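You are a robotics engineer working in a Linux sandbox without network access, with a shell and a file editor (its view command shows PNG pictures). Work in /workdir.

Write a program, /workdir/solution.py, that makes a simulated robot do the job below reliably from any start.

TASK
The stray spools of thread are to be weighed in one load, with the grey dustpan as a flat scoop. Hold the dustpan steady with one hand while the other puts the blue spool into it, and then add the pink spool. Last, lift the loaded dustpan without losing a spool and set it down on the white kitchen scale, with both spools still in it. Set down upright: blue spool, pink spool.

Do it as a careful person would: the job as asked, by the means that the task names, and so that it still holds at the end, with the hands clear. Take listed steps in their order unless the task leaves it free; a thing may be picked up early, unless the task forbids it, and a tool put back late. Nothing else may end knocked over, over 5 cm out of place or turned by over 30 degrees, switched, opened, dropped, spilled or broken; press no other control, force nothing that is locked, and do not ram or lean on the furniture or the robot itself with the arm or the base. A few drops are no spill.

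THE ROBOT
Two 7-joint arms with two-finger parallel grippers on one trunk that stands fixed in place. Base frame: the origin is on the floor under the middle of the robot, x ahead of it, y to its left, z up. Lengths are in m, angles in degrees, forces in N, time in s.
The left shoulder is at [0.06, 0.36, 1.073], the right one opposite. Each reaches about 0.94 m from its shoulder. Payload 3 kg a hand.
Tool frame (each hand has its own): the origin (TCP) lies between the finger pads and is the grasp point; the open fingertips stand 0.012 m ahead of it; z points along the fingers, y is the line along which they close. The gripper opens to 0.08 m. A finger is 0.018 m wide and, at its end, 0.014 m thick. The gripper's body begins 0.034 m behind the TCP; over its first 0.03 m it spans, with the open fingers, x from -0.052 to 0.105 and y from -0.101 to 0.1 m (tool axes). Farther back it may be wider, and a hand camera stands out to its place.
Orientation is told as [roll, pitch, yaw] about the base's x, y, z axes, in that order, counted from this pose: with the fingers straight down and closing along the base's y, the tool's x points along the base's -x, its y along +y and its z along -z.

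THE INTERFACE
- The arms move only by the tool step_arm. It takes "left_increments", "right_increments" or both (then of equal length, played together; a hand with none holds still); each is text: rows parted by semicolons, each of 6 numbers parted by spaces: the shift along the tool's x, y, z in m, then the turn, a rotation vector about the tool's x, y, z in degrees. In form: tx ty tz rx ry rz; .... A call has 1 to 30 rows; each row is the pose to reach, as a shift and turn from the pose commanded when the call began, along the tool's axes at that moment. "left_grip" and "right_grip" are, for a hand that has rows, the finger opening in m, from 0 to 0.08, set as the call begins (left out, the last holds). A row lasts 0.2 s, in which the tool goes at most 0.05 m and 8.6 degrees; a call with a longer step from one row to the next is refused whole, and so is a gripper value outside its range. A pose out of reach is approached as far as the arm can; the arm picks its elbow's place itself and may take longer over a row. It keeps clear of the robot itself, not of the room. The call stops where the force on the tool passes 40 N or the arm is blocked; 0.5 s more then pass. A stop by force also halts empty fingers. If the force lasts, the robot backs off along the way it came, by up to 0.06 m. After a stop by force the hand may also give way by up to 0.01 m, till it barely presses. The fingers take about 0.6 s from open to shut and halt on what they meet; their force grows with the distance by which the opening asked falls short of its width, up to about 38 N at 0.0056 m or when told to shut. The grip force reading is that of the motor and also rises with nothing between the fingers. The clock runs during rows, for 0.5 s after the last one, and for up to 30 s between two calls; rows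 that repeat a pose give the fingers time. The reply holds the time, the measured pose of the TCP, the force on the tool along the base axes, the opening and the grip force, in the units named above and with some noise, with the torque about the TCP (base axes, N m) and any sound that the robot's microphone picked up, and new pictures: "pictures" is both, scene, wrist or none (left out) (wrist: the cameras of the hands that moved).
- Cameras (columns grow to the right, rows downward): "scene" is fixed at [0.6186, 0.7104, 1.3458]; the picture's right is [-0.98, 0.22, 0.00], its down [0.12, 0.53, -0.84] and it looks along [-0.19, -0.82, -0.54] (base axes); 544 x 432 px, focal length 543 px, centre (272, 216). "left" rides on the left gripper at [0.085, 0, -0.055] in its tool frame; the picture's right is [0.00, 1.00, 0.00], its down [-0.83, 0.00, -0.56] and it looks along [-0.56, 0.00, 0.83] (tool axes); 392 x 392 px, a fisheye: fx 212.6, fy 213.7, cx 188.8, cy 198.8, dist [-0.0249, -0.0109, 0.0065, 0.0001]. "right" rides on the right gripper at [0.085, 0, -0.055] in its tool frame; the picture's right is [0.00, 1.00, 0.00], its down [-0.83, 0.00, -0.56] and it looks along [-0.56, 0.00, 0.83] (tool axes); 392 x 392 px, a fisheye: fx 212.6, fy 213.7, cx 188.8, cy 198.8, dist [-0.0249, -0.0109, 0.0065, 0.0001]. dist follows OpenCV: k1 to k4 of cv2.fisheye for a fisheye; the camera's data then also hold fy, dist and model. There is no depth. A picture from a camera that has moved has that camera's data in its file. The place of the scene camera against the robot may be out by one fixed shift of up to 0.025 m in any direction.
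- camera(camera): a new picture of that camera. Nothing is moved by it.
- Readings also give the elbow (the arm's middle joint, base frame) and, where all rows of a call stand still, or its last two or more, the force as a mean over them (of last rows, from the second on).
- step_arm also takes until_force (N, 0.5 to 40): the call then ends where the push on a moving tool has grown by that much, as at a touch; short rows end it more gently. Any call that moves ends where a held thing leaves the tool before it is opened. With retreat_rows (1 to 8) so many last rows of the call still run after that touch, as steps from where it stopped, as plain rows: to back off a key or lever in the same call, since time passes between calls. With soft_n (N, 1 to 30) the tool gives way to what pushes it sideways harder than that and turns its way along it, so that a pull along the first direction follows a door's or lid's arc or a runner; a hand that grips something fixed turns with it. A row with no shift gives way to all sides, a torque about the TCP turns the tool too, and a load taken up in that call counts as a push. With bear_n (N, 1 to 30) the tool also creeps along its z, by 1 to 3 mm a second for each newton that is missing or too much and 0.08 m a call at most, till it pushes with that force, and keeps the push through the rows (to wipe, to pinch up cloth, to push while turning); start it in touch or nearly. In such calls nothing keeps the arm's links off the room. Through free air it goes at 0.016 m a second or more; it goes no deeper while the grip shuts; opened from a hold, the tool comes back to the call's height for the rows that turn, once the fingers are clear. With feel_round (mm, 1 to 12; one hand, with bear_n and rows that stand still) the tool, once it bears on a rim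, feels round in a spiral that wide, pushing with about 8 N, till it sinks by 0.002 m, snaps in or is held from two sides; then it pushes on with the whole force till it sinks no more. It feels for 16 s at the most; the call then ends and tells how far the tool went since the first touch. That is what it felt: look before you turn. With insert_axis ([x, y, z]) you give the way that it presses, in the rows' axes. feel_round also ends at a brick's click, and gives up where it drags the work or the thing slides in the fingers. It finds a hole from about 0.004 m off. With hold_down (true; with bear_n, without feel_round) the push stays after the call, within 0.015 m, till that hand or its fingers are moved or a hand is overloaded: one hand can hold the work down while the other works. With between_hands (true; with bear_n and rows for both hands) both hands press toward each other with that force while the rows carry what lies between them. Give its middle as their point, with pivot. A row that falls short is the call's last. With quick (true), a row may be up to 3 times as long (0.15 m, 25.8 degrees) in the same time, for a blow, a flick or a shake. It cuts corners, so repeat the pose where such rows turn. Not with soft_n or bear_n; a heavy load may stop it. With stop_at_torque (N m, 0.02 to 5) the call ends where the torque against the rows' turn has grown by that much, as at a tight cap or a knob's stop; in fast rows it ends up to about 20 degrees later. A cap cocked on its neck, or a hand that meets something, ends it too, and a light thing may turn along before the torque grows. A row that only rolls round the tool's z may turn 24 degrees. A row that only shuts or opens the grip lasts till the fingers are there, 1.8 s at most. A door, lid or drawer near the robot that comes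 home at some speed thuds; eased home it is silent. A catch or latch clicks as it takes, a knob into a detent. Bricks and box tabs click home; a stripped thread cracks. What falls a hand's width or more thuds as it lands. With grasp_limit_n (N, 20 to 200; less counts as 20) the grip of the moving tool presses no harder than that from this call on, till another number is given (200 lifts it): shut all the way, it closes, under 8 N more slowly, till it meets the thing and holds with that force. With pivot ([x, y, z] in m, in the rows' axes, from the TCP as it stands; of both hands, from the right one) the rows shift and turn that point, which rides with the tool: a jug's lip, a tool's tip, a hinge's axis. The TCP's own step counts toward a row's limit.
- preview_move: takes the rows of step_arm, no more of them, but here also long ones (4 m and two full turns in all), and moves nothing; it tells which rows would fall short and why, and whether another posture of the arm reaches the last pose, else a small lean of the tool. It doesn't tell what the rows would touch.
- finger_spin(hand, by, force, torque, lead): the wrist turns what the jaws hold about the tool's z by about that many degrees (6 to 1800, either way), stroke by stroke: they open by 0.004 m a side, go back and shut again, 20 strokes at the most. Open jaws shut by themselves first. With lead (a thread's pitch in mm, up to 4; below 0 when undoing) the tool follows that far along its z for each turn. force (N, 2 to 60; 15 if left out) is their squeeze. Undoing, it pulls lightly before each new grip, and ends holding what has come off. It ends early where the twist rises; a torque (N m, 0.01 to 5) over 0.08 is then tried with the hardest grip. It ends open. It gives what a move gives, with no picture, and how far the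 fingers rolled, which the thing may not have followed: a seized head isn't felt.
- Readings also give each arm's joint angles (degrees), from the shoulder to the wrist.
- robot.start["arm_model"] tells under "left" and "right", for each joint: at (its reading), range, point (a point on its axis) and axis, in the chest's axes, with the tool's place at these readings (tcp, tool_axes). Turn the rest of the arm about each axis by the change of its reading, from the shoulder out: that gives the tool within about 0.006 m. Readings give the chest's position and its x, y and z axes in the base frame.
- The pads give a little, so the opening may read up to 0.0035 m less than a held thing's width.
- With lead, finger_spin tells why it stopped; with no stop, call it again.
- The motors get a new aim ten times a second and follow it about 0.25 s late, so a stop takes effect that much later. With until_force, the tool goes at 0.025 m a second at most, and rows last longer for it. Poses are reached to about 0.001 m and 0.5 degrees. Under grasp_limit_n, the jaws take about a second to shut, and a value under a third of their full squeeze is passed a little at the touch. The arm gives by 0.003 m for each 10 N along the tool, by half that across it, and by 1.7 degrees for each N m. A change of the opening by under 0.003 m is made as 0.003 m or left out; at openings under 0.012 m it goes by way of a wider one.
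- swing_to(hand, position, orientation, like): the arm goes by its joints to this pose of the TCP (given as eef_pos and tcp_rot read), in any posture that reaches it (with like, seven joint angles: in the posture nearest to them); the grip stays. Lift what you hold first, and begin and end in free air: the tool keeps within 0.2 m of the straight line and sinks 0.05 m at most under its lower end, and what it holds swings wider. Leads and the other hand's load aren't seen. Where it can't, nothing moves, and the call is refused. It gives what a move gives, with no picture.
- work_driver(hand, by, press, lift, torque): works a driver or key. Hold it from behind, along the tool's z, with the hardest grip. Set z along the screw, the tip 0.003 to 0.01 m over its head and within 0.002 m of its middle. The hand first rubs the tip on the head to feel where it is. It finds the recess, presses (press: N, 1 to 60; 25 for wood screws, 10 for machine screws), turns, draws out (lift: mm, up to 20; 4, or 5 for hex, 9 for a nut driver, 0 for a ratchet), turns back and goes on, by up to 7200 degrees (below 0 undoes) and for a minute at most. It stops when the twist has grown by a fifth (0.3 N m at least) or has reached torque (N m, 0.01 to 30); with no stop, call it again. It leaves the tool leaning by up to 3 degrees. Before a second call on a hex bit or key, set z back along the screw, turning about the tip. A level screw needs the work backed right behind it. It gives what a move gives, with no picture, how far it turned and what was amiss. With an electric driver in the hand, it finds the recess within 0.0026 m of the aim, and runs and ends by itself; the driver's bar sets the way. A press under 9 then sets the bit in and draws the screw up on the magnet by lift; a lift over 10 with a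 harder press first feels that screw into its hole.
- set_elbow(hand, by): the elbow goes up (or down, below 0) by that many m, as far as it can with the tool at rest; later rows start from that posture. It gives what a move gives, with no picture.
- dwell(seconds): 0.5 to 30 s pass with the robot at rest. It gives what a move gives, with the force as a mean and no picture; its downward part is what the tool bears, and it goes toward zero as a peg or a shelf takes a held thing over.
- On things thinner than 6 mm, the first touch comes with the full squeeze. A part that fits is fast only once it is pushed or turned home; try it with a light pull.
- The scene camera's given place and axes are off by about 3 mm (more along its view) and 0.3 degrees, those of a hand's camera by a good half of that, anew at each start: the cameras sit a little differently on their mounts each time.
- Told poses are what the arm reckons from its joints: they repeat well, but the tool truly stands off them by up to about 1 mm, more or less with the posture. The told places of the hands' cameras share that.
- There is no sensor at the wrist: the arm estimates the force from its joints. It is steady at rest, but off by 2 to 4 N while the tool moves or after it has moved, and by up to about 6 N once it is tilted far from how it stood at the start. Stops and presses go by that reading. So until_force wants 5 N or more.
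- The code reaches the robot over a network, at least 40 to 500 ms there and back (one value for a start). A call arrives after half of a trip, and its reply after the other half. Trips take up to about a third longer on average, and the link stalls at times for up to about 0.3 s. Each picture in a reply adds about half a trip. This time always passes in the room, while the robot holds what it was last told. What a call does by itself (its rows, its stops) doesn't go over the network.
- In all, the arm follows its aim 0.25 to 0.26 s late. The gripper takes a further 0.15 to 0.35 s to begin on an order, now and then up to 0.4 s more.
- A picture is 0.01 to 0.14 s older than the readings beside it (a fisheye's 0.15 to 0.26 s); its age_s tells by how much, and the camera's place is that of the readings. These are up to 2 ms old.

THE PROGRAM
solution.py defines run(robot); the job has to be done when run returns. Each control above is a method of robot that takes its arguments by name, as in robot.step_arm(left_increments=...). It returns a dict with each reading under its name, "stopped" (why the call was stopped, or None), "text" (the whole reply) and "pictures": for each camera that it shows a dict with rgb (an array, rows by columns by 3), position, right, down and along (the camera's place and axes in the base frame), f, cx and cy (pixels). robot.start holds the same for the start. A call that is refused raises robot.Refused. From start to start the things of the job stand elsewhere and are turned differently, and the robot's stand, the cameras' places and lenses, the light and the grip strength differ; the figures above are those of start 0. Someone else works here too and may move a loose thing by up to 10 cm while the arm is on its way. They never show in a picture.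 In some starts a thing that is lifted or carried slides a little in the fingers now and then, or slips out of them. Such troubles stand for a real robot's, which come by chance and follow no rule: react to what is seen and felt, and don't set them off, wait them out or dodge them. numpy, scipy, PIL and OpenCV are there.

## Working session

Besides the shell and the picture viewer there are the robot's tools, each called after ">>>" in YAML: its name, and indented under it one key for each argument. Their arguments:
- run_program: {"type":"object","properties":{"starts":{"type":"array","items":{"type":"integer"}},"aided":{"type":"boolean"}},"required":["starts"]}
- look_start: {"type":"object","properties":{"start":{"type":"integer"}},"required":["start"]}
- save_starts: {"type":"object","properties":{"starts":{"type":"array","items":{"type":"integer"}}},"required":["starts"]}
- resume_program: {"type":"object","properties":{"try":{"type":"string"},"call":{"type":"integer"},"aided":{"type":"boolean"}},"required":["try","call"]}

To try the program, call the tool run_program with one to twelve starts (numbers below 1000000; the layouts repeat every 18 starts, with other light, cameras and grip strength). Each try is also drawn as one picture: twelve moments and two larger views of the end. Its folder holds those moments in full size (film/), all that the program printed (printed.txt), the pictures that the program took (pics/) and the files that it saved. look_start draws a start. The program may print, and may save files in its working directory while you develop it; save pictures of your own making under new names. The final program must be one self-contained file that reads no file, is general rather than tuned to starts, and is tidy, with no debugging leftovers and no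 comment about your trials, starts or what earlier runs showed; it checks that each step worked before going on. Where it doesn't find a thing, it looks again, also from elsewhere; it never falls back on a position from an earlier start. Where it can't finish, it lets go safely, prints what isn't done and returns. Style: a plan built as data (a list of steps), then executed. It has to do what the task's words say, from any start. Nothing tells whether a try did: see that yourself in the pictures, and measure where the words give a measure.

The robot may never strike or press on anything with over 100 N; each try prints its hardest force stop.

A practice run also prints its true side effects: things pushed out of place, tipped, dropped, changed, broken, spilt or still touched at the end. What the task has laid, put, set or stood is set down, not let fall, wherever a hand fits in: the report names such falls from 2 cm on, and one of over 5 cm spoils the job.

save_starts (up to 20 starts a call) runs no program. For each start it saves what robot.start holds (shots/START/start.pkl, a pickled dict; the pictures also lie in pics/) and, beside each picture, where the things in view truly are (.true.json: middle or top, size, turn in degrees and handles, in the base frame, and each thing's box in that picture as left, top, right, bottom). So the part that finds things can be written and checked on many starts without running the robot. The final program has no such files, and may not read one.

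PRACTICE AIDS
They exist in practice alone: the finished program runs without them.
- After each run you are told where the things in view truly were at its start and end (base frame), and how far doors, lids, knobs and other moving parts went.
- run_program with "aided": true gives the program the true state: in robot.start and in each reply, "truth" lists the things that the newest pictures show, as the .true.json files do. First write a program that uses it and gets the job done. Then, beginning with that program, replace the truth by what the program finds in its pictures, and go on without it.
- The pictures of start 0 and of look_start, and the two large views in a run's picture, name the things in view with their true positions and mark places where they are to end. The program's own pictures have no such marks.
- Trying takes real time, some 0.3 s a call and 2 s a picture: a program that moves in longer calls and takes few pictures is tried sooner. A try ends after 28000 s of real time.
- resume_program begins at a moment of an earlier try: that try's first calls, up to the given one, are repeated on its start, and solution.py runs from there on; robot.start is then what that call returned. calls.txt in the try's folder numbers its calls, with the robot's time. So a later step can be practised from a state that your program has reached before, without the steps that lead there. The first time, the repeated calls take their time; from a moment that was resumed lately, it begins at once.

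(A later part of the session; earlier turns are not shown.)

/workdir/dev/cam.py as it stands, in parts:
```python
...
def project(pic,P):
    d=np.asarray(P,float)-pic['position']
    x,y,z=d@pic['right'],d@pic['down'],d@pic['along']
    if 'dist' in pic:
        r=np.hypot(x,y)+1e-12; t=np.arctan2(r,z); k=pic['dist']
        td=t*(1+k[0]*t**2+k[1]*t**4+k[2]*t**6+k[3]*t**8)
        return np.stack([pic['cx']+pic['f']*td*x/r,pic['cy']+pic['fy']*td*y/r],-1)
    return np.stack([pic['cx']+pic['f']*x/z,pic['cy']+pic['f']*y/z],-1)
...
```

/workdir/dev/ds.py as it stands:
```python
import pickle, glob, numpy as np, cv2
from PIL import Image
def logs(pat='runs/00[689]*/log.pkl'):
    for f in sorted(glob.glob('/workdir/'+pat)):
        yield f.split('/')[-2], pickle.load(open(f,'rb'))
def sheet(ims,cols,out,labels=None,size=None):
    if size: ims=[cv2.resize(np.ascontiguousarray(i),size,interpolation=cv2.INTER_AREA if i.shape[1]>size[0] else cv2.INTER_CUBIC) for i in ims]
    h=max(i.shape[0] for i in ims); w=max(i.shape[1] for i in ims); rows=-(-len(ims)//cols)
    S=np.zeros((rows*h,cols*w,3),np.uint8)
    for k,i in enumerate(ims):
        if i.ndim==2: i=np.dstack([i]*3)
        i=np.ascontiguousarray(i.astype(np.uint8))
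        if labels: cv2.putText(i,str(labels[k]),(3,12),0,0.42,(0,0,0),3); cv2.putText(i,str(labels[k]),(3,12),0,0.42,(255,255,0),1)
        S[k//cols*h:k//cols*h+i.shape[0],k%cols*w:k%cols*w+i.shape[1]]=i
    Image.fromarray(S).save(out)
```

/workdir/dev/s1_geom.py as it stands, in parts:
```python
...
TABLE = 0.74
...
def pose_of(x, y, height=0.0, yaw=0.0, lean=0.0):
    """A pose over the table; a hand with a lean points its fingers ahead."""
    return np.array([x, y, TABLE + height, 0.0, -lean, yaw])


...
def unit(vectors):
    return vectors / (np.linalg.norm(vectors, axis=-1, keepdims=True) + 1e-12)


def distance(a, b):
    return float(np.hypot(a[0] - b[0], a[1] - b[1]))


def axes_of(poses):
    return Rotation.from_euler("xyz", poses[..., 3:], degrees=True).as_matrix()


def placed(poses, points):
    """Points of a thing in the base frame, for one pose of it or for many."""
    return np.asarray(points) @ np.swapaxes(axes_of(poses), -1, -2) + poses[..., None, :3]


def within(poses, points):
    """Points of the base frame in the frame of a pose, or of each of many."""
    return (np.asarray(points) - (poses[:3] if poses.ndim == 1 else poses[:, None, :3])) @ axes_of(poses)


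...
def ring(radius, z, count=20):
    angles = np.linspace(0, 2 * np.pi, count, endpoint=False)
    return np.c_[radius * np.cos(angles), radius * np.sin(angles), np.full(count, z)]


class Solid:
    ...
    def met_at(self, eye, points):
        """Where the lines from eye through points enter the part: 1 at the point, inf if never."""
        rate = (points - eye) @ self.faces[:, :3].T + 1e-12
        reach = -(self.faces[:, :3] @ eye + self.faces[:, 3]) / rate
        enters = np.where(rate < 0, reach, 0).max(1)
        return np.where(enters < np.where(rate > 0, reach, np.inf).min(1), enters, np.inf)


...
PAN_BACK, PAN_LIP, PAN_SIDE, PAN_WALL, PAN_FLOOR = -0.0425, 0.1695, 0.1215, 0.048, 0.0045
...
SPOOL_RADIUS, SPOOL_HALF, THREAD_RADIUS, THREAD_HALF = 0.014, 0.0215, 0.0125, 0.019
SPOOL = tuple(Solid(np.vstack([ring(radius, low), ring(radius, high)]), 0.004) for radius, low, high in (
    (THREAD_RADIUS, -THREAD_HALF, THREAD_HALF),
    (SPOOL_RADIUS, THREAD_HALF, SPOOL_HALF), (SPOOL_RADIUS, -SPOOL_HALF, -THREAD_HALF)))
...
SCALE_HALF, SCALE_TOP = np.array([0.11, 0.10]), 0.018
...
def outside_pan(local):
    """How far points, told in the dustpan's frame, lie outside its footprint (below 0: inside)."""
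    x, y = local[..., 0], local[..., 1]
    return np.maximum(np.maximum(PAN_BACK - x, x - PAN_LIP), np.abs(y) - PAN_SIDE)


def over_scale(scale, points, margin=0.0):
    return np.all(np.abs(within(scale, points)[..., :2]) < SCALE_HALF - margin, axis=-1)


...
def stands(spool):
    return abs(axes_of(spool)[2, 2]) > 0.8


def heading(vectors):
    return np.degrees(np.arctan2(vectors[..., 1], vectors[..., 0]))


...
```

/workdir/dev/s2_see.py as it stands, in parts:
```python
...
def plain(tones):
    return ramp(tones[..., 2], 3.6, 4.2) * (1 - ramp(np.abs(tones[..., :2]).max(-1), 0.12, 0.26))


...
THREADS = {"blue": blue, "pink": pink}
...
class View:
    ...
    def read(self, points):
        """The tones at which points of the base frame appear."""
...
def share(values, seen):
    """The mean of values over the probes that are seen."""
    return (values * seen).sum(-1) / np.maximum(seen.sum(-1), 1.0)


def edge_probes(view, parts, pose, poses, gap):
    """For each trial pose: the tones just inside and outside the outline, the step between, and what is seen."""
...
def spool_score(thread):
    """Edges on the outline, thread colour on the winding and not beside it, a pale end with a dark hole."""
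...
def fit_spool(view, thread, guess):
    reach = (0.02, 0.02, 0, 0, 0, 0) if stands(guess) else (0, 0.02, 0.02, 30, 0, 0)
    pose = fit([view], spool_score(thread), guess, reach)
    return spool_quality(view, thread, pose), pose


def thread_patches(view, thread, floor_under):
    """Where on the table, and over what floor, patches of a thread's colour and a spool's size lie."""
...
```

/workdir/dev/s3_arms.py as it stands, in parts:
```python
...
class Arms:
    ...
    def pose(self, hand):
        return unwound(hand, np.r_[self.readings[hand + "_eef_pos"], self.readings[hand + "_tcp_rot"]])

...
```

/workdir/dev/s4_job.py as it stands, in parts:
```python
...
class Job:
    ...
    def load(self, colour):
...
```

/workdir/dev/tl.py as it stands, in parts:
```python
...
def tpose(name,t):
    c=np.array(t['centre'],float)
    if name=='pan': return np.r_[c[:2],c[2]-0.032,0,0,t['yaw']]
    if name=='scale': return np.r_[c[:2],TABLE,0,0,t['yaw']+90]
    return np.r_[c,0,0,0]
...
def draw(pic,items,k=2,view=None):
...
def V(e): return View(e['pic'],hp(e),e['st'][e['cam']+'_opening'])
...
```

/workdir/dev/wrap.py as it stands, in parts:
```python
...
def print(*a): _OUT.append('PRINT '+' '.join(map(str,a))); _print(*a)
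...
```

```bash
cd /workdir; sed -n 420,900p dev/s4_job.py
```

```text
        nearest = np.linalg.norm(self.obstacles(colour)[:, None, :2] - STANDING_PLACES, axis=-1).min(0)
        _, put = self.easiest(colour, puts, NARROW, 0.05 * np.linalg.norm(STANDING_PLACES - spool[:2], axis=1)
                              + lack(nearest, 0.12) - 0.3 * self.bare_table(puts, around))
        for turn, lean, opening, extra in ((0, TAKE_LEAN, NARROW, 0.0), (0, 0, NARROW, 0.07), (90, 0, WIDE, 0.08)):
            yaws = heading(axes_of(spool)[:, 2]) + turn + np.array([0, 180])
            takes = lattice(*np.c_[raised(spool, LYING_GRIP_HEIGHT - SPOOL_RADIUS)[:3]], [0], [-lean], yaws)
            cost, take = self.easiest(colour, takes, opening, 0.0001 * np.abs(twist(LOADER, takes) - twist(LOADER, put)))
            laid = pose_of(put[0], put[1], LYING_GRIP_HEIGHT - 0.001, put[5] + turn)
            moves.append(SpoolMove(cost + extra, take, opening, put if lean else laid))
        return min(moves, key=lambda move: move.cost)

    def take_spool(self, colour, move_for):
        """Grip a spool; tells where it is to be set down."""
        stood, moves = self.upright(colour), []

        def poses_for():
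            if self.upright(colour) != stood:
                raise Trouble(f"the {colour} spool isn't as it seemed from afar")
            moves.append(move_for(colour))
            return spool_lookout(moves[-1].take), raised(moves[-1].take, 0.052), self.spools[colour]

        self.arms.grip(LOADER, WIDE)
        self.approach(LOADER, poses_for, lambda views: self.see_spool(views, colour))
        if self.upright(colour) != stood:
            raise Trouble(f"the {colour} spool isn't as it seemed from afar")
        spool, (_, take, opening, put) = self.spools[colour], moves[-1]
        skew = 0.0 if stood else (heading(axes_of(spool)[:, 2]) - take[5] + 45) % 90 - 45
        if opening != WIDE:
            self.arms.grip(LOADER, opening)
        if not self.arms.feel(LOADER, np.r_[spool[:2], take[2:5], take[5] + skew]):
            raise Trouble(f"the {LOADER} hand met something on its way down to the {colour} spool")
        self.close_on(LOADER, colour)
        return put

    def put_spool(self, colour, put):
        """Carry the held spool as low as there is room, set it down by feel and let go of it."""
        take, points = self.arms.pose(LOADER), self.obstacles(colour)
        way = np.linspace(take, unwound(LOADER, put), 40)
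        lift = next((up for up in (0.03, 0.045) if clearance(raised(way, up), points, 0.02, 0.03).min() > 0.008), 0.065)
        for pose, speed in ((take, 0.06), (put, 0.1)):
            self.arms.reach(LOADER, raised(pose, lift), speed)
            self.check_hold(LOADER)
        landed = self.arms.feel(LOADER, raised(put, -0.001), above=0.008)
        self.check_hold(LOADER)
        if not landed:
            raise Trouble(f"the {colour} spool came down on something")
        self.release(LOADER, self.arms.opening(LOADER) + 0.025)
        self.arms.rise(LOADER)

    def stand_up(self, colour):
        for _ in range(3):
            put = self.take_spool(colour, self.righting_move)
            self.put_spool(colour, put)
            if self.see_spool(self.look_from(LOADER, spool_lookout(put * [1, 1, 1, 0, 0, 1])), colour) is None:
                raise Trouble(f"the {colour} spool isn't seen where it was set down")
            if self.upright(colour):
                return

    def load(self, colour):
        put = self.take_spool(colour, self.loading_move)
        self.check_hold(HOLDER)
        self.put_spool(colour, put)
        self.set_down.add(colour)
        self.spools[colour] = pose_of(put[0], put[1], PAN_FLOOR + SPOOL_HALF)
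        self.check_pan(pan_lookout(self.pan))


# ---------------------------------------------------------------- the plan

Step = namedtuple("Step", "name act is_done args", defaults=[()])

PLAN = (
    Step("stand the blue spool up if it has fallen", Job.stand_up, Job.upright, ("blue",)),
    Step("stand the pink spool up if it has fallen", Job.stand_up, Job.upright, ("pink",)),
    Step("turn the dustpan's mouth toward the loading hand", Job.turn_pan, Job.ready_to_load),
    Step("hold the dustpan steady", Job.hold_pan, Job.steadied),
    Step("stand the blue spool in the dustpan", Job.load, Job.in_pan, ("blue",)),
    Step("stand the pink spool in the dustpan", Job.load, Job.in_pan, ("pink",)),
    Step("set the loaded dustpan on the scale", Job.weigh, Job.weighed),
)
ATTEMPTS = 8


def run(robot):
    job, to_do = Job(robot), PLAN
    for _ in range(ATTEMPTS):
        try:
            job.survey()
            for index, step in enumerate(PLAN):
                to_do = PLAN[index:]
                if not step.is_done(job, *step.args):
                    step.act(job, *step.args)
                    if not step.is_done(job, *step.args):
                        raise Trouble("this didn't work: " + step.name)
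            print("Done: the dustpan is on the scale with both spools upright in it.")
            return
        except (Trouble, robot.Refused) as trouble:
            print(f"Trouble: {trouble}.")
            job.let_go()
    print("Not done: " + "; ".join(step.name for step in to_do) + ".")
```

```bash
cd /workdir; cat dev/t10.py dev/tl.py; python dev/t10.py 018_start46:1 018_start46:2 018_start46:5 018_start46:14 018_start46:15 018_start46:17
```

```text
import sys; sys.path.insert(0,'dev')
from tl import *
ims=[];lab=[]
for a in sys.argv[1:]:
    r,i=a.split(':'); e=pickle.load(open(glob.glob('runs/'+r+'/log.pkl')[0],'rb'))[int(i)]
    ims.append(e['pic']['rgb']); lab.append(a)
sheet(ims,min(4,len(ims)),'tmp/a.png',lab)
import time,sys
exec(open('/workdir/dev/s1_geom.py').read()+open('/workdir/dev/s2_see.py').read())
from ds import *
import cam
def tpose(name,t):
    c=np.array(t['centre'],float)
    if name=='pan': return np.r_[c[:2],c[2]-0.032,0,0,t['yaw']]
    if name=='scale': return np.r_[c[:2],TABLE,0,0,t['yaw']+90]
    return np.r_[c,0,0,0]
M=dict(pan=PAN,scale=SCALE,blue=SPOOL,pink=SPOOL)
def draw(pic,items,k=2,view=None):
    im=pic['rgb'].copy()
    if view is not None: im[view.tones[...,3]<.5,0]=150
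    im=cv2.resize(im,None,fx=k,fy=k,interpolation=cv2.INTER_CUBIC)
    for n,p,*col in items:
        if p is None: continue
        pts,_=silhouette(M[n],within(p,pic['position']))
        for u,v in cam.project(pic,placed(p,pts)):
            cv2.circle(im,(int(round((u+.5)*k-.5)),int(round((v+.5)*k-.5))),1,col[0] if col else (0,255,0),-1)
    return im
def hp(e): h=e['cam']; return np.array(list(e['st'][h+'_eef_pos'])+list(e['st'][h+'_tcp_rot']))
def V(e): return View(e['pic'],hp(e),e['st'][e['cam']+'_opening'])
def err(p,t): return 'NONE' if p is None else '%5.1f %5.1f %4.1f'%(*(1000*(p-t)[:2]),wrap(p[5]-t[5]))
```

View /workdir/tmp/a.png

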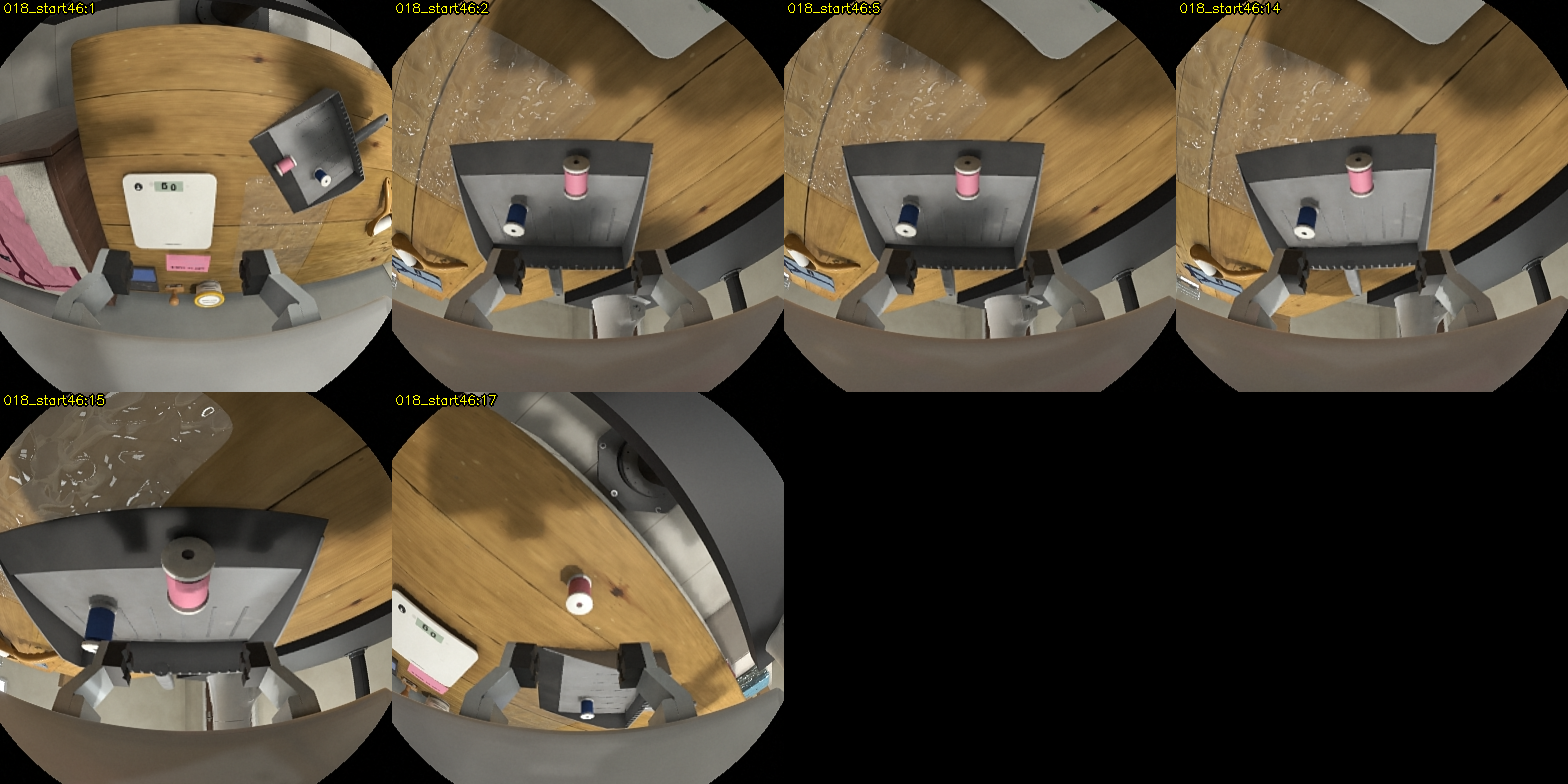

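```bash
cd /workdir; cat > dev/t12.py <<'E'
import sys; sys.path.insert(0,'dev')
from tl import *
ims=[];lab=[]
def parts(view, thread, pose):
    eye = within(pose, view.eye)
    near = view.rays @ unit(pose[:3] - view.eye) > np.cos(0.036 / np.linalg.norm(eye))
    tones = view.tones[near]
    depths = np.array([part.met_at(eye, eye + view.rays[near] @ axes_of(pose)) for part in SPOOL])
    hit = np.isfinite(depths.min(0))
    wound, seen = hit & (depths.argmin(0) == 0), tones[:, 3]
    _, step, edge_seen = edge_probes(view, SPOOL, pose, pose, 0.0025)
    overlap = (thread(tones) * wound * seen).sum() / max((np.maximum(thread(tones), wound) * seen).sum(), 1.0)
    return np.round([overlap , share(plain(tones), seen * (hit & ~wound)) , share(step, edge_seen), spool_score(thread)(view,pose,pose,0.002)],2), np.median(tones[hit&~wound],0).round(2)
for a in sys.argv[2:]:
    r,i=a.split(':'); e=pickle.load(open(glob.glob('runs/'+r+'/log.pkl')[0],'rb'))[int(i)]
    v=V(e); col=sys.argv[1]; th=THREADS[col]
    for x,y,fl in thread_patches(v,th,lambda p:0.0045):
        fits=[fit_spool(v,th,pose_of(x,y,fl+SPOOL_HALF))]+[fit_spool(v,th,pose_of(x,y,fl+SPOOL_RADIUS,yaw,89.9)) for yaw in range(0,180,45)]
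        print(a,round(x,3),round(y,3))
        for q,p in fits: print('   %.2f'%q,p[:3].round(3),stands(p),round(heading(axes_of(p)[:,2])),*parts(v,th,p))
        b=max(fits[1:],key=lambda f:f[0])
        im=draw(e['pic'],[(col,fits[0][1]),(col,b[1],(255,255,0))],4)
        u,w=(cam.project(e['pic'],np.array([[x,y,.76]]))[0]*4).astype(int)
        im=np.pad(im,((200,200),(200,200),(0,0)))[w:w+400,u:u+400]; ims.append(im); lab.append(a)
sheet(ims,min(4,len(ims)),'tmp/a.png',lab)
E
python dev/t12.py pink 018_start46:1 018_start46:2 018_start46:14 018_start46:15
```

```text
018_start46:1 0.501 0.019
   0.20 [0.508 0.024 0.766] True 0 [0.59 0.66 0.51 2.77] [0.03 0.03 4.57 1.  ]
   0.48 [0.504 0.022 0.758] False 151 [0.7  0.9  0.76 2.22] [0.05 0.03 4.79 1.  ]
   0.29 [0.498 0.018 0.759] False -143 [0.73 0.82 0.49 2.66] [0.01 0.03 4.18 1.  ]
   0.26 [0.502 0.021 0.758] False -98 [0.63 0.66 0.61 2.56] [0.05 0.03 4.23 1.  ]
   0.59 [0.506 0.02  0.759] False -48 [0.73 0.94 0.86 2.5 ] [0.06 0.07 4.71 1.  ]
018_start46:2 0.51 0.026
   0.40 [0.506 0.031 0.766] True 0 [0.76 0.85 0.61 2.87] [0.   0.03 4.64 1.  ]
   0.27 [0.516 0.033 0.758] False 179 [0.57 0.94 0.5  2.03] [0.02 0.04 4.67 1.  ]
   0.20 [0.512 0.036 0.758] False -135 [0.52 0.61 0.65 1.72] [0.02 0.03 4.88 1.  ]
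   0.28 [0.502 0.021 0.759] False -98 [0.57 0.95 0.51 2.16] [0.01 0.03 4.68 1.  ]
   0.29 [0.514 0.022 0.759] False -49 [0.81 0.51 0.71 2.72] [0.1  0.17 4.31 1.  ]
018_start46:14 0.509 0.026
   0.36 [0.505 0.033 0.766] True 0 [0.74 0.86 0.56 2.78] [0.01 0.02 5.05 1.  ]
   0.39 [0.513 0.024 0.758] False 133 [0.81 0.67 0.72 2.88] [0.09 0.15 4.37 1.  ]
   0.15 [0.512 0.037 0.758] False -134 [0.47 0.48 0.64 1.75] [ 0.21 -0.02  4.97  1.  ]
   0.21 [0.502 0.02  0.759] False -116 [0.52 0.82 0.49 1.7 ] [0.01 0.02 4.97 1.  ]
   0.40 [0.512 0.023 0.759] False -50 [0.82 0.67 0.73 2.88] [0.09 0.15 4.37 1.  ]
018_start46:15 0.507 0.029
   0.24 [0.5   0.038 0.766] True 0 [0.45 0.96 0.55 1.83] [0.01 0.03 5.01 1.  ]
   0.28 [0.518 0.025 0.758] False 147 [0.58 0.81 0.6  2.34] [0.03 0.05 4.38 1.  ]
   0.19 [0.502 0.019 0.759] False -93 [0.43 0.9  0.49 2.1 ] [0.01 0.02 4.97 1.  ]
   0.26 [0.505 0.022 0.759] False -75 [0.58 0.89 0.5  2.39] [0.02 0.03 4.36 1.  ]
   0.54 [0.511 0.024 0.759] False -51 [0.85 0.87 0.73 3.36] [0.05 0.11 4.35 1.  ]
```

View /workdir/tmp/a.png

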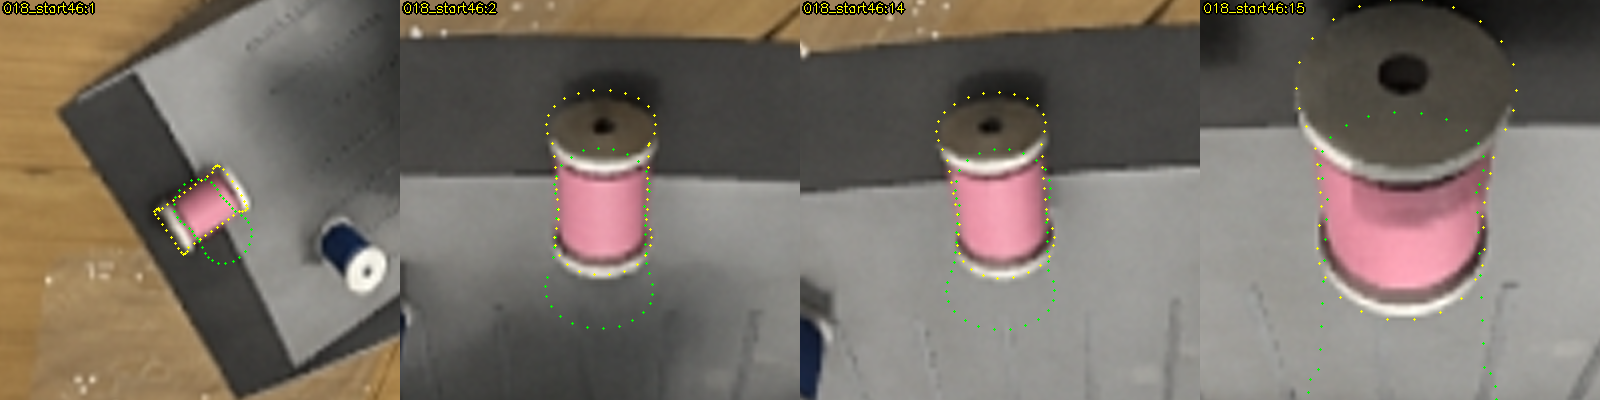

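```bash
cd /workdir; cat dev/ds.py; nproc; cat > dev/t13.py <<'E'
# all spool fits (upright and lying) of logged looks, with parts of quality -> tmp/fits.pkl
import sys; sys.path.insert(0,'dev')
from tl import *
from multiprocessing import Pool
def job(f):
    out=[]
    for i,e in enumerate(pickle.load(open(f,'rb'))):
        if 'sag' in e['tag'] or 'grip_to_lift' in e['tag'] or 'straddle' in e['tag']: continue
        K=e['known']
        if not all(k in K for k in('pan','scale','blue','pink')): continue
        v=V(e); pan=tpose('pan',K['pan']); sc=tpose('scale',K['scale'])
        def floor(p):
            if outside_pan(within(pan,p))<0: return pan[2]-TABLE+PAN_FLOOR
            return SCALE_TOP if over_scale(sc,p) else 0.
        for col,th in THREADS.items():
            for x,y,fl in thread_patches(v,th,floor):
                fits=[fit_spool(v,th,pose_of(x,y,fl+SPOOL_HALF))]+[fit_spool(v,th,pose_of(x,y,fl+SPOOL_RADIUS,yaw,89.9)) for yaw in range(0,180,45)]
                out.append(dict(f=f,i=i,col=col,fits=[p for q,p in fits],d=distance((x,y),K[col]['centre']),tilt=K[col]['tilt'],tag=e['tag'],truth=K[col]))
    return out
fs=sorted(sum([glob.glob('runs/%s*/log.pkl'%r) for r in sys.argv[2:]],[]))
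cv2.setNumThreads(1)
with Pool() as P: R=sum(P.map(job,fs,1),[])
pickle.dump(R,open(sys.argv[1],'wb')); print(len(R))
E
time OMP_NUM_THREADS=1 OPENBLAS_NUM_THREADS=1 python dev/t13.py tmp/fits.pkl 017 018 014
```

```text
import pickle, glob, numpy as np, cv2
from PIL import Image
def logs(pat='runs/00[689]*/log.pkl'):
    for f in sorted(glob.glob('/workdir/'+pat)):
        yield f.split('/')[-2], pickle.load(open(f,'rb'))
def sheet(ims,cols,out,labels=None,size=None):
    if size: ims=[cv2.resize(np.ascontiguousarray(i),size,interpolation=cv2.INTER_AREA if i.shape[1]>size[0] else cv2.INTER_CUBIC) for i in ims]
    h=max(i.shape[0] for i in ims); w=max(i.shape[1] for i in ims); rows=-(-len(ims)//cols)
    S=np.zeros((rows*h,cols*w,3),np.uint8)
    for k,i in enumerate(ims):
        if i.ndim==2: i=np.dstack([i]*3)
        i=np.ascontiguousarray(i.astype(np.uint8))
        if labels: cv2.putText(i,str(labels[k]),(3,12),0,0.42,(0,0,0),3); cv2.putText(i,str(labels[k]),(3,12),0,0.42,(255,255,0),1)
        S[k//cols*h:k//cols*h+i.shape[0],k%cols*w:k%cols*w+i.shape[1]]=i
    Image.fromarray(S).save(out)
2
658
real	1m27.169s
user	2m39.466s
sys	0m1.538s
```

```bash
cd /workdir; cat > dev/t14.py <<'E'
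import sys; sys.path.insert(0,'dev')
from tl import *
R=pickle.load(open(sys.argv[1],'rb'))
def parts(view, thread, pose):
    eye = within(pose, view.eye)
    near = view.rays @ unit(pose[:3] - view.eye) > np.cos(0.036 / np.linalg.norm(eye))
    tones = view.tones[near]
    depths = np.array([part.met_at(eye, eye + view.rays[near] @ axes_of(pose)) for part in SPOOL])
    hit = np.isfinite(depths.min(0))
    wound, seen = hit & (depths.argmin(0) == 0), tones[:, 3]
    _, step, edge_seen = edge_probes(view, SPOOL, pose, pose, 0.0025)
    overlap = (thread(tones) * wound * seen).sum() / max((np.maximum(thread(tones), wound) * seen).sum(), 1.0)
    end=np.sign(eye[2])*SPOOL_HALF
    face=view.read(placed(pose,np.vstack([[0,0,end],ring(.002,end,6),ring(.0085,end,12)])))
    facing=abs(unit(eye-[0,0,end])[2])
    hole=np.median(face[7:,2])-face[:7,2].min()
    return [overlap , share(plain(tones), seen * (hit & ~wound)) , share(step, edge_seen), edge_seen.mean(), facing, hole, np.linalg.norm(eye), *np.median(face[7:,:3],0)]
cache={}
for r in R:
    if r['f'] not in cache: cache={r['f']:pickle.load(open(r['f'],'rb'))}
    v=V(cache[r['f']][r['i']])
    r['P']=np.array([parts(v,THREADS[r['col']],p) for p in r['fits']])
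pickle.dump(R,open(sys.argv[1],'wb'))
E
python dev/t14.py tmp/fits.pkl; cat > dev/t15.py <<'E'
import sys; sys.path.insert(0,'dev')
from tl import *
np.set_printoptions(precision=2,suppress=True,linewidth=200)
R=pickle.load(open('tmp/fits.pkl','rb'))
U=[r for r in R if r['d']<.025 and r['tilt']<15 and r['P'][0,3]>.8 and distance(r['fits'][0],r['truth']['centre'])<.012]
P=np.array([r['P'][0] for r in U]); print(len(U)); print(np.percentile(P,[0,1,5,25,50,75,100],axis=0))
for lo,hi in((0,.15),(.15,.3),(.3,.45),(.45,.55),(.55,.8)):
    m=(P[:,6]>lo)&(P[:,6]<hi); print(lo,m.sum(),np.percentile(P[m,5],[0,5,25,50,100]))
for r in sorted(U,key=lambda r:r['P'][0,5])[:12]: print(r['f'][5:-8],r['i'],r['col'],r['P'][0],r['tag'])
print('LYING')
for r in R:
    if r['d']<.025 and r['tilt']>60:
        q=r['P'][:,:3].prod(1); b=1+q[1:].argmax(); print(r['f'][5:-8],r['i'],r['P'][0],r['P'][b])
E
python dev/t15.py
```

```text
417
[[ 0.08  0.74  0.59  0.8   0.35 -0.27  0.11 -0.04 -0.03  4.59]
 [ 0.3   0.82  0.65  0.84  0.43 -0.02  0.13 -0.03 -0.03  4.63]
 [ 0.41  0.86  0.72  0.98  0.55  0.23  0.14 -0.02 -0.03  4.76]
 [ 0.6   0.92  0.79  1.    0.71  0.49  0.23 -0.    0.01  5.12]
 [ 0.69  0.96  0.94  1.    0.75  0.89  0.27  0.01  0.03  5.35]
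 [ 0.73  1.    0.98  1.    0.77  1.26  0.39  0.03  0.04  5.44]
 [ 0.82  1.    1.    1.    0.96  2.    0.65  0.1   0.1   5.56]]
0 85 [1.08 1.19 1.36 1.47 2.  ]
0.15 147 [0.68 0.78 0.94 1.05 1.84]
0.3 136 [-0.27  0.27  0.4   0.49  0.87]
0.45 38 [-0.05 -0.01  0.24  0.36  0.56]
0.55 11 [0.01 0.03 0.07 0.13 0.3 ]
017_start39 66 blue [ 0.62  0.87  0.68  1.    0.63 -0.27  0.42 -0.01  0.    4.75] survey/look
014_start12 17 blue [ 0.63  0.95  0.86  1.    0.42 -0.15  0.41  0.03  0.02  4.79] load/approach/look
017_start49 11 blue [ 0.71  0.9   0.86  1.    0.42 -0.1   0.41  0.04  0.03  4.78] load/approach/look
017_start39 61 pink [ 0.1   1.    0.64  0.98  0.68 -0.05  0.51 -0.01  0.01  5.1 ] survey/look
014_start12 11 pink [ 0.66  0.86  0.85  1.    0.35 -0.02  0.48  0.04  0.03  5.17] load/approach/look
017_start42 3 blue [ 0.45  0.94  0.95  1.    0.44 -0.01  0.54 -0.01  0.02  5.03] survey/look
014_start4 0 pink [0.75 0.86 0.95 1.   0.61 0.01 0.59 0.07 0.05 5.35] survey/look
017_start42 4 pink [0.66 0.95 0.92 0.98 0.45 0.02 0.53 0.01 0.03 5.26] survey/look
018_start46 17 blue [ 0.7   1.    0.91  1.    0.36  0.04  0.47 -0.    0.02  4.93] stand_up/look_from/look
014_start16 0 blue [0.54 0.91 0.99 1.   0.55 0.05 0.65 0.06 0.07 5.26] survey/look
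017_start39 51 pink [ 0.08  1.    0.61  0.98  0.68  0.07  0.51 -0.01  0.01  5.25] survey/look
017_start40 0 pink [ 0.64  1.    0.97  1.    0.61  0.07  0.59 -0.02  0.01  5.33] survey/look
LYING
017_start46 41 [0.63 0.22 0.59 1.   0.76 0.19 0.47 0.19 0.29 4.9 ] [0.65 0.82 0.81 1.   0.57 0.05 0.47 0.03 0.04 5.09]
017_start46 42 [0.59 0.67 0.49 1.   0.79 0.32 0.46 0.02 0.03 4.47] [0.73 0.93 0.84 1.   0.03 0.04 0.46 0.05 0.09 4.23]
017_start46 46 [0.37 0.53 0.56 1.   0.89 0.45 0.23 0.02 0.02 5.01] [0.82 0.99 0.83 1.   0.27 0.22 0.23 0.04 0.1  4.29]
017_start46 47 [0.66 0.8  0.48 1.   0.73 0.01 0.25 0.01 0.02 5.05] [0.82 0.74 0.76 1.   0.48 0.59 0.24 0.1  0.16 4.32]
017_start46 48 [ 0.74  0.89  0.51  1.    0.63 -0.    0.14  0.01  0.02  5.05] [0.83 0.91 0.87 1.   0.51 1.03 0.14 0.05 0.12 4.33]
017_start46 49 [0.73 0.89 0.51 1.   0.63 0.01 0.14 0.   0.02 5.  ] [0.83 0.9  0.86 1.   0.51 1.03 0.14 0.05 0.12 4.28]
017_start46 50 [0.62 0.25 0.58 1.   0.76 0.2  0.47 0.19 0.28 4.98] [0.64 0.85 0.81 1.   0.58 0.04 0.47 0.03 0.05 5.05]
017_start46 51 [0.57 0.59 0.52 1.   0.79 0.42 0.46 0.03 0.03 4.53] [0.73 0.89 0.85 1.   0.03 0.08 0.46 0.05 0.1  4.15]
017_start46 55 [ 0.33  0.39  0.72  1.    0.91 -0.06  0.23  0.22 -0.02  4.98] [0.81 0.86 0.78 1.   0.26 0.21 0.23 0.1  0.16 4.2 ]
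017_start46 56 [0.67 0.79 0.5  1.   0.74 0.02 0.24 0.01 0.03 5.05] [0.81 0.58 0.72 1.   0.47 0.85 0.24 0.12 0.2  4.29]
017_start46 57 [ 0.72  0.84  0.55  1.    0.63 -0.    0.14  0.    0.02  4.96] [0.85 0.87 0.84 1.   0.53 1.1  0.14 0.05 0.13 4.23]
017_start46 58 [ 0.71  0.83  0.56  1.    0.64 -0.    0.14  0.    0.02  4.95] [0.85 0.87 0.84 1.   0.53 0.95 0.14 0.05 0.12 4.22]
017_start46 59 [0.63 0.22 0.57 1.   0.76 0.08 0.48 0.21 0.31 4.92] [0.64 0.85 0.83 1.   0.58 0.04 0.48 0.03 0.04 5.14]
017_start46 60 [0.55 0.65 0.53 1.   0.79 0.1  0.46 0.02 0.03 4.2 ] [0.72 0.88 0.86 1.   0.03 0.12 0.46 0.05 0.09 4.12]
017_start46 64 [ 0.3   0.35  0.72  1.    0.92 -0.09  0.23  0.25 -0.04  4.92] [0.82 0.99 0.84 1.   0.24 0.13 0.23 0.05 0.11 4.3 ]
017_start46 65 [0.66 0.77 0.57 1.   0.74 0.02 0.24 0.01 0.02 5.01] [0.61 0.89 0.58 1.   0.31 0.03 0.24 0.02 0.03 4.26]
017_start46 66 [0.71 0.81 0.58 1.   0.65 0.01 0.14 0.   0.03 4.98] [0.87 0.8  0.88 1.   0.5  1.14 0.14 0.07 0.14 4.2 ]
017_start46 67 [0.72 0.82 0.57 1.   0.66 0.01 0.14 0.   0.02 5.  ] [0.86 0.79 0.87 1.   0.49 0.64 0.14 0.08 0.14 4.22]
017_start46 68 [0.62 0.27 0.56 1.   0.75 0.13 0.48 0.2  0.3  4.95] [0.63 0.87 0.87 1.   0.59 0.02 0.48 0.03 0.04 5.15]
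017_start46 69 [0.54 0.67 0.63 1.   0.8  0.01 0.45 0.02 0.04 4.16] [ 0.73  0.98  0.79  1.    0.11 -0.05  0.46  0.04  0.05  5.04]
017_start46 73 [ 0.29  0.35  0.68  1.    0.92  0.01  0.22  0.28 -0.04  4.82] [0.79 0.96 0.84 1.   0.23 0.15 0.23 0.09 0.12 4.29]
017_start46 74 [0.66 0.78 0.56 1.   0.74 0.02 0.24 0.   0.03 5.08] [0.61 0.9  0.58 1.   0.29 0.01 0.24 0.02 0.03 4.34]
017_start46 75 [0.73 0.83 0.57 1.   0.65 0.01 0.14 0.01 0.02 4.96] [0.86 0.77 0.85 1.   0.5  0.89 0.14 0.07 0.15 4.21]
017_start46 76 [0.73 0.83 0.57 1.   0.65 0.01 0.14 0.01 0.02 4.96] [0.86 0.77 0.84 1.   0.5  0.9  0.14 0.07 0.15 4.2 ]
017_start46 77 [0.64 0.26 0.56 1.   0.75 0.1  0.48 0.19 0.3  4.87] [0.65 0.86 0.86 1.   0.59 0.02 0.48 0.03 0.04 5.09]
017_start46 78 [0.54 0.59 0.64 1.   0.79 0.03 0.45 0.02 0.03 4.09] [ 0.71  0.97  0.8   1.    0.12 -0.09  0.46  0.04  0.05  4.87]
017_start46 82 [ 0.31  0.37  0.66  1.    0.92  0.05  0.22  0.24 -0.03  4.93] [0.79 0.94 0.8  1.   0.23 0.27 0.23 0.07 0.13 4.35]
017_start46 83 [0.65 0.77 0.56 1.   0.74 0.01 0.24 0.   0.03 5.02] [0.62 0.92 0.56 1.   0.32 0.02 0.24 0.02 0.04 4.27]
017_start46 84 [0.71 0.82 0.56 1.   0.65 0.   0.14 0.   0.02 4.93] [0.87 0.77 0.86 1.   0.5  0.93 0.14 0.07 0.14 4.16]
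017_start46 85 [0.73 0.84 0.55 1.   0.65 0.   0.14 0.   0.02 5.  ] [0.87 0.82 0.88 1.   0.5  0.9  0.14 0.08 0.14 4.23]
017_start46 86 [0.64 0.23 0.55 1.   0.75 0.1  0.48 0.22 0.33 4.79] [0.64 0.88 0.88 1.   0.59 0.05 0.48 0.04 0.04 5.1 ]
017_start46 87 [0.54 0.49 0.63 1.   0.8  0.01 0.45 0.02 0.04 4.03] [ 0.73  0.98  0.82  1.    0.1  -0.05  0.46  0.05  0.06  4.92]
017_start46 91 [ 0.29  0.35  0.67  1.    0.92 -0.05  0.22  0.28 -0.05  4.85] [0.8  0.97 0.82 1.   0.23 0.2  0.23 0.05 0.13 4.39]
017_start46 92 [0.66 0.76 0.57 1.   0.74 0.02 0.24 0.01 0.03 5.  ] [0.63 0.9  0.59 1.   0.31 0.04 0.24 0.02 0.04 4.26]
017_start46 93 [0.72 0.82 0.57 1.   0.65 0.01 0.14 0.   0.03 4.97] [0.87 0.79 0.87 1.   0.5  1.09 0.14 0.07 0.14 4.2 ]
017_start46 94 [0.72 0.82 0.56 1.   0.65 0.01 0.14 0.   0.02 5.12] [0.86 0.86 0.87 1.   0.5  0.97 0.14 0.07 0.14 4.37]
017_start46 95 [0.64 0.26 0.56 1.   0.75 0.1  0.48 0.2  0.28 4.94] [0.64 0.89 0.86 1.   0.59 0.05 0.48 0.04 0.04 5.17]
017_start46 96 [0.53 0.64 0.61 1.   0.8  0.01 0.45 0.02 0.04 4.13] [ 0.73  0.96  0.81  1.    0.12 -0.1   0.46  0.05  0.05  4.92]
017_start46 100 [ 0.29  0.36  0.68  1.    0.92 -0.04  0.22  0.28 -0.04  4.84] [0.81 0.97 0.81 1.   0.23 0.28 0.23 0.06 0.12 4.38]
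017_start46 101 [0.68 0.77 0.56 1.   0.74 0.03 0.24 0.01 0.02 5.04] [0.83 0.59 0.71 1.   0.52 0.37 0.24 0.14 0.23 4.42]
017_start46 102 [0.72 0.83 0.58 1.   0.65 0.01 0.14 0.01 0.02 4.95] [0.86 0.82 0.85 1.   0.5  1.05 0.14 0.07 0.14 4.2 ]
017_start46 103 [ 0.73  0.83  0.58  1.    0.65 -0.    0.14  0.    0.02  4.89] [0.85 0.78 0.84 1.   0.5  1.04 0.14 0.07 0.14 4.16]
018_start46 0 [0.63 0.21 0.59 1.   0.76 0.14 0.47 0.21 0.33 4.77] [0.64 0.81 0.8  1.   0.57 0.04 0.47 0.04 0.05 4.99]
018_start46 1 [0.59 0.66 0.51 1.   0.79 0.41 0.46 0.03 0.03 4.57] [0.73 0.94 0.86 1.   0.03 0.02 0.46 0.05 0.1  4.21]
018_start46 2 [ 0.76  0.85  0.61  1.    0.67  0.05  0.24 -0.    0.02  4.6 ] [0.81 0.51 0.71 1.   0.59 1.14 0.23 0.1  0.19 4.27]
018_start46 3 [0.63 0.23 0.58 1.   0.76 0.08 0.47 0.21 0.32 4.74] [0.64 0.82 0.82 1.   0.57 0.03 0.47 0.04 0.04 5.01]
018_start46 4 [0.56 0.63 0.49 1.   0.79 0.46 0.46 0.02 0.03 4.66] [0.73 0.94 0.85 1.   0.04 0.1  0.46 0.04 0.09 4.21]
018_start46 5 [0.72 0.84 0.6  1.   0.67 0.06 0.24 0.   0.03 4.62] [0.81 0.56 0.73 1.   0.6  0.91 0.23 0.12 0.19 4.3 ]
018_start46 6 [0.63 0.21 0.59 1.   0.76 0.12 0.47 0.23 0.38 4.81] [0.65 0.81 0.81 1.   0.57 0.04 0.47 0.04 0.04 5.06]
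018_start46 7 [0.59 0.59 0.52 1.   0.79 0.61 0.46 0.03 0.03 4.75] [0.73 0.94 0.84 1.   0.03 0.08 0.46 0.02 0.09 4.15]
018_start46 8 [0.74 0.85 0.61 1.   0.67 0.06 0.24 0.   0.02 4.57] [0.81 0.53 0.72 1.   0.6  0.95 0.23 0.12 0.2  4.25]
018_start46 9 [0.61 0.2  0.59 1.   0.76 0.09 0.47 0.24 0.38 4.76] [0.65 0.83 0.83 1.   0.57 0.05 0.47 0.03 0.04 5.09]
018_start46 10 [0.58 0.65 0.49 1.   0.79 0.4  0.46 0.03 0.03 4.6 ] [0.73 0.94 0.85 1.   0.02 0.03 0.46 0.06 0.09 4.3 ]
018_start46 11 [0.74 0.85 0.59 1.   0.67 0.06 0.24 0.   0.02 4.64] [0.81 0.54 0.71 1.   0.6  0.82 0.23 0.12 0.2  4.34]
018_start46 12 [0.61 0.21 0.59 1.   0.76 0.08 0.47 0.24 0.39 4.75] [0.65 0.84 0.82 1.   0.57 0.05 0.47 0.03 0.04 5.07]
018_start46 13 [0.58 0.72 0.46 1.   0.79 0.18 0.46 0.02 0.03 4.34] [0.73 0.98 0.78 1.   0.11 0.01 0.46 0.05 0.06 5.06]
018_start46 14 [0.74 0.86 0.56 1.   0.68 0.01 0.23 0.   0.02 5.05] [0.82 0.67 0.73 1.   0.58 0.99 0.23 0.1  0.18 4.32]
018_start46 15 [0.45 0.96 0.55 1.   0.32 0.05 0.14 0.01 0.03 5.01] [0.85 0.87 0.73 1.   0.76 1.32 0.12 0.05 0.12 4.33]
018_start46 16 [0.46 0.96 0.56 1.   0.32 0.04 0.14 0.01 0.03 4.9 ] [0.86 0.83 0.75 1.   0.76 1.23 0.12 0.04 0.12 4.21]
```

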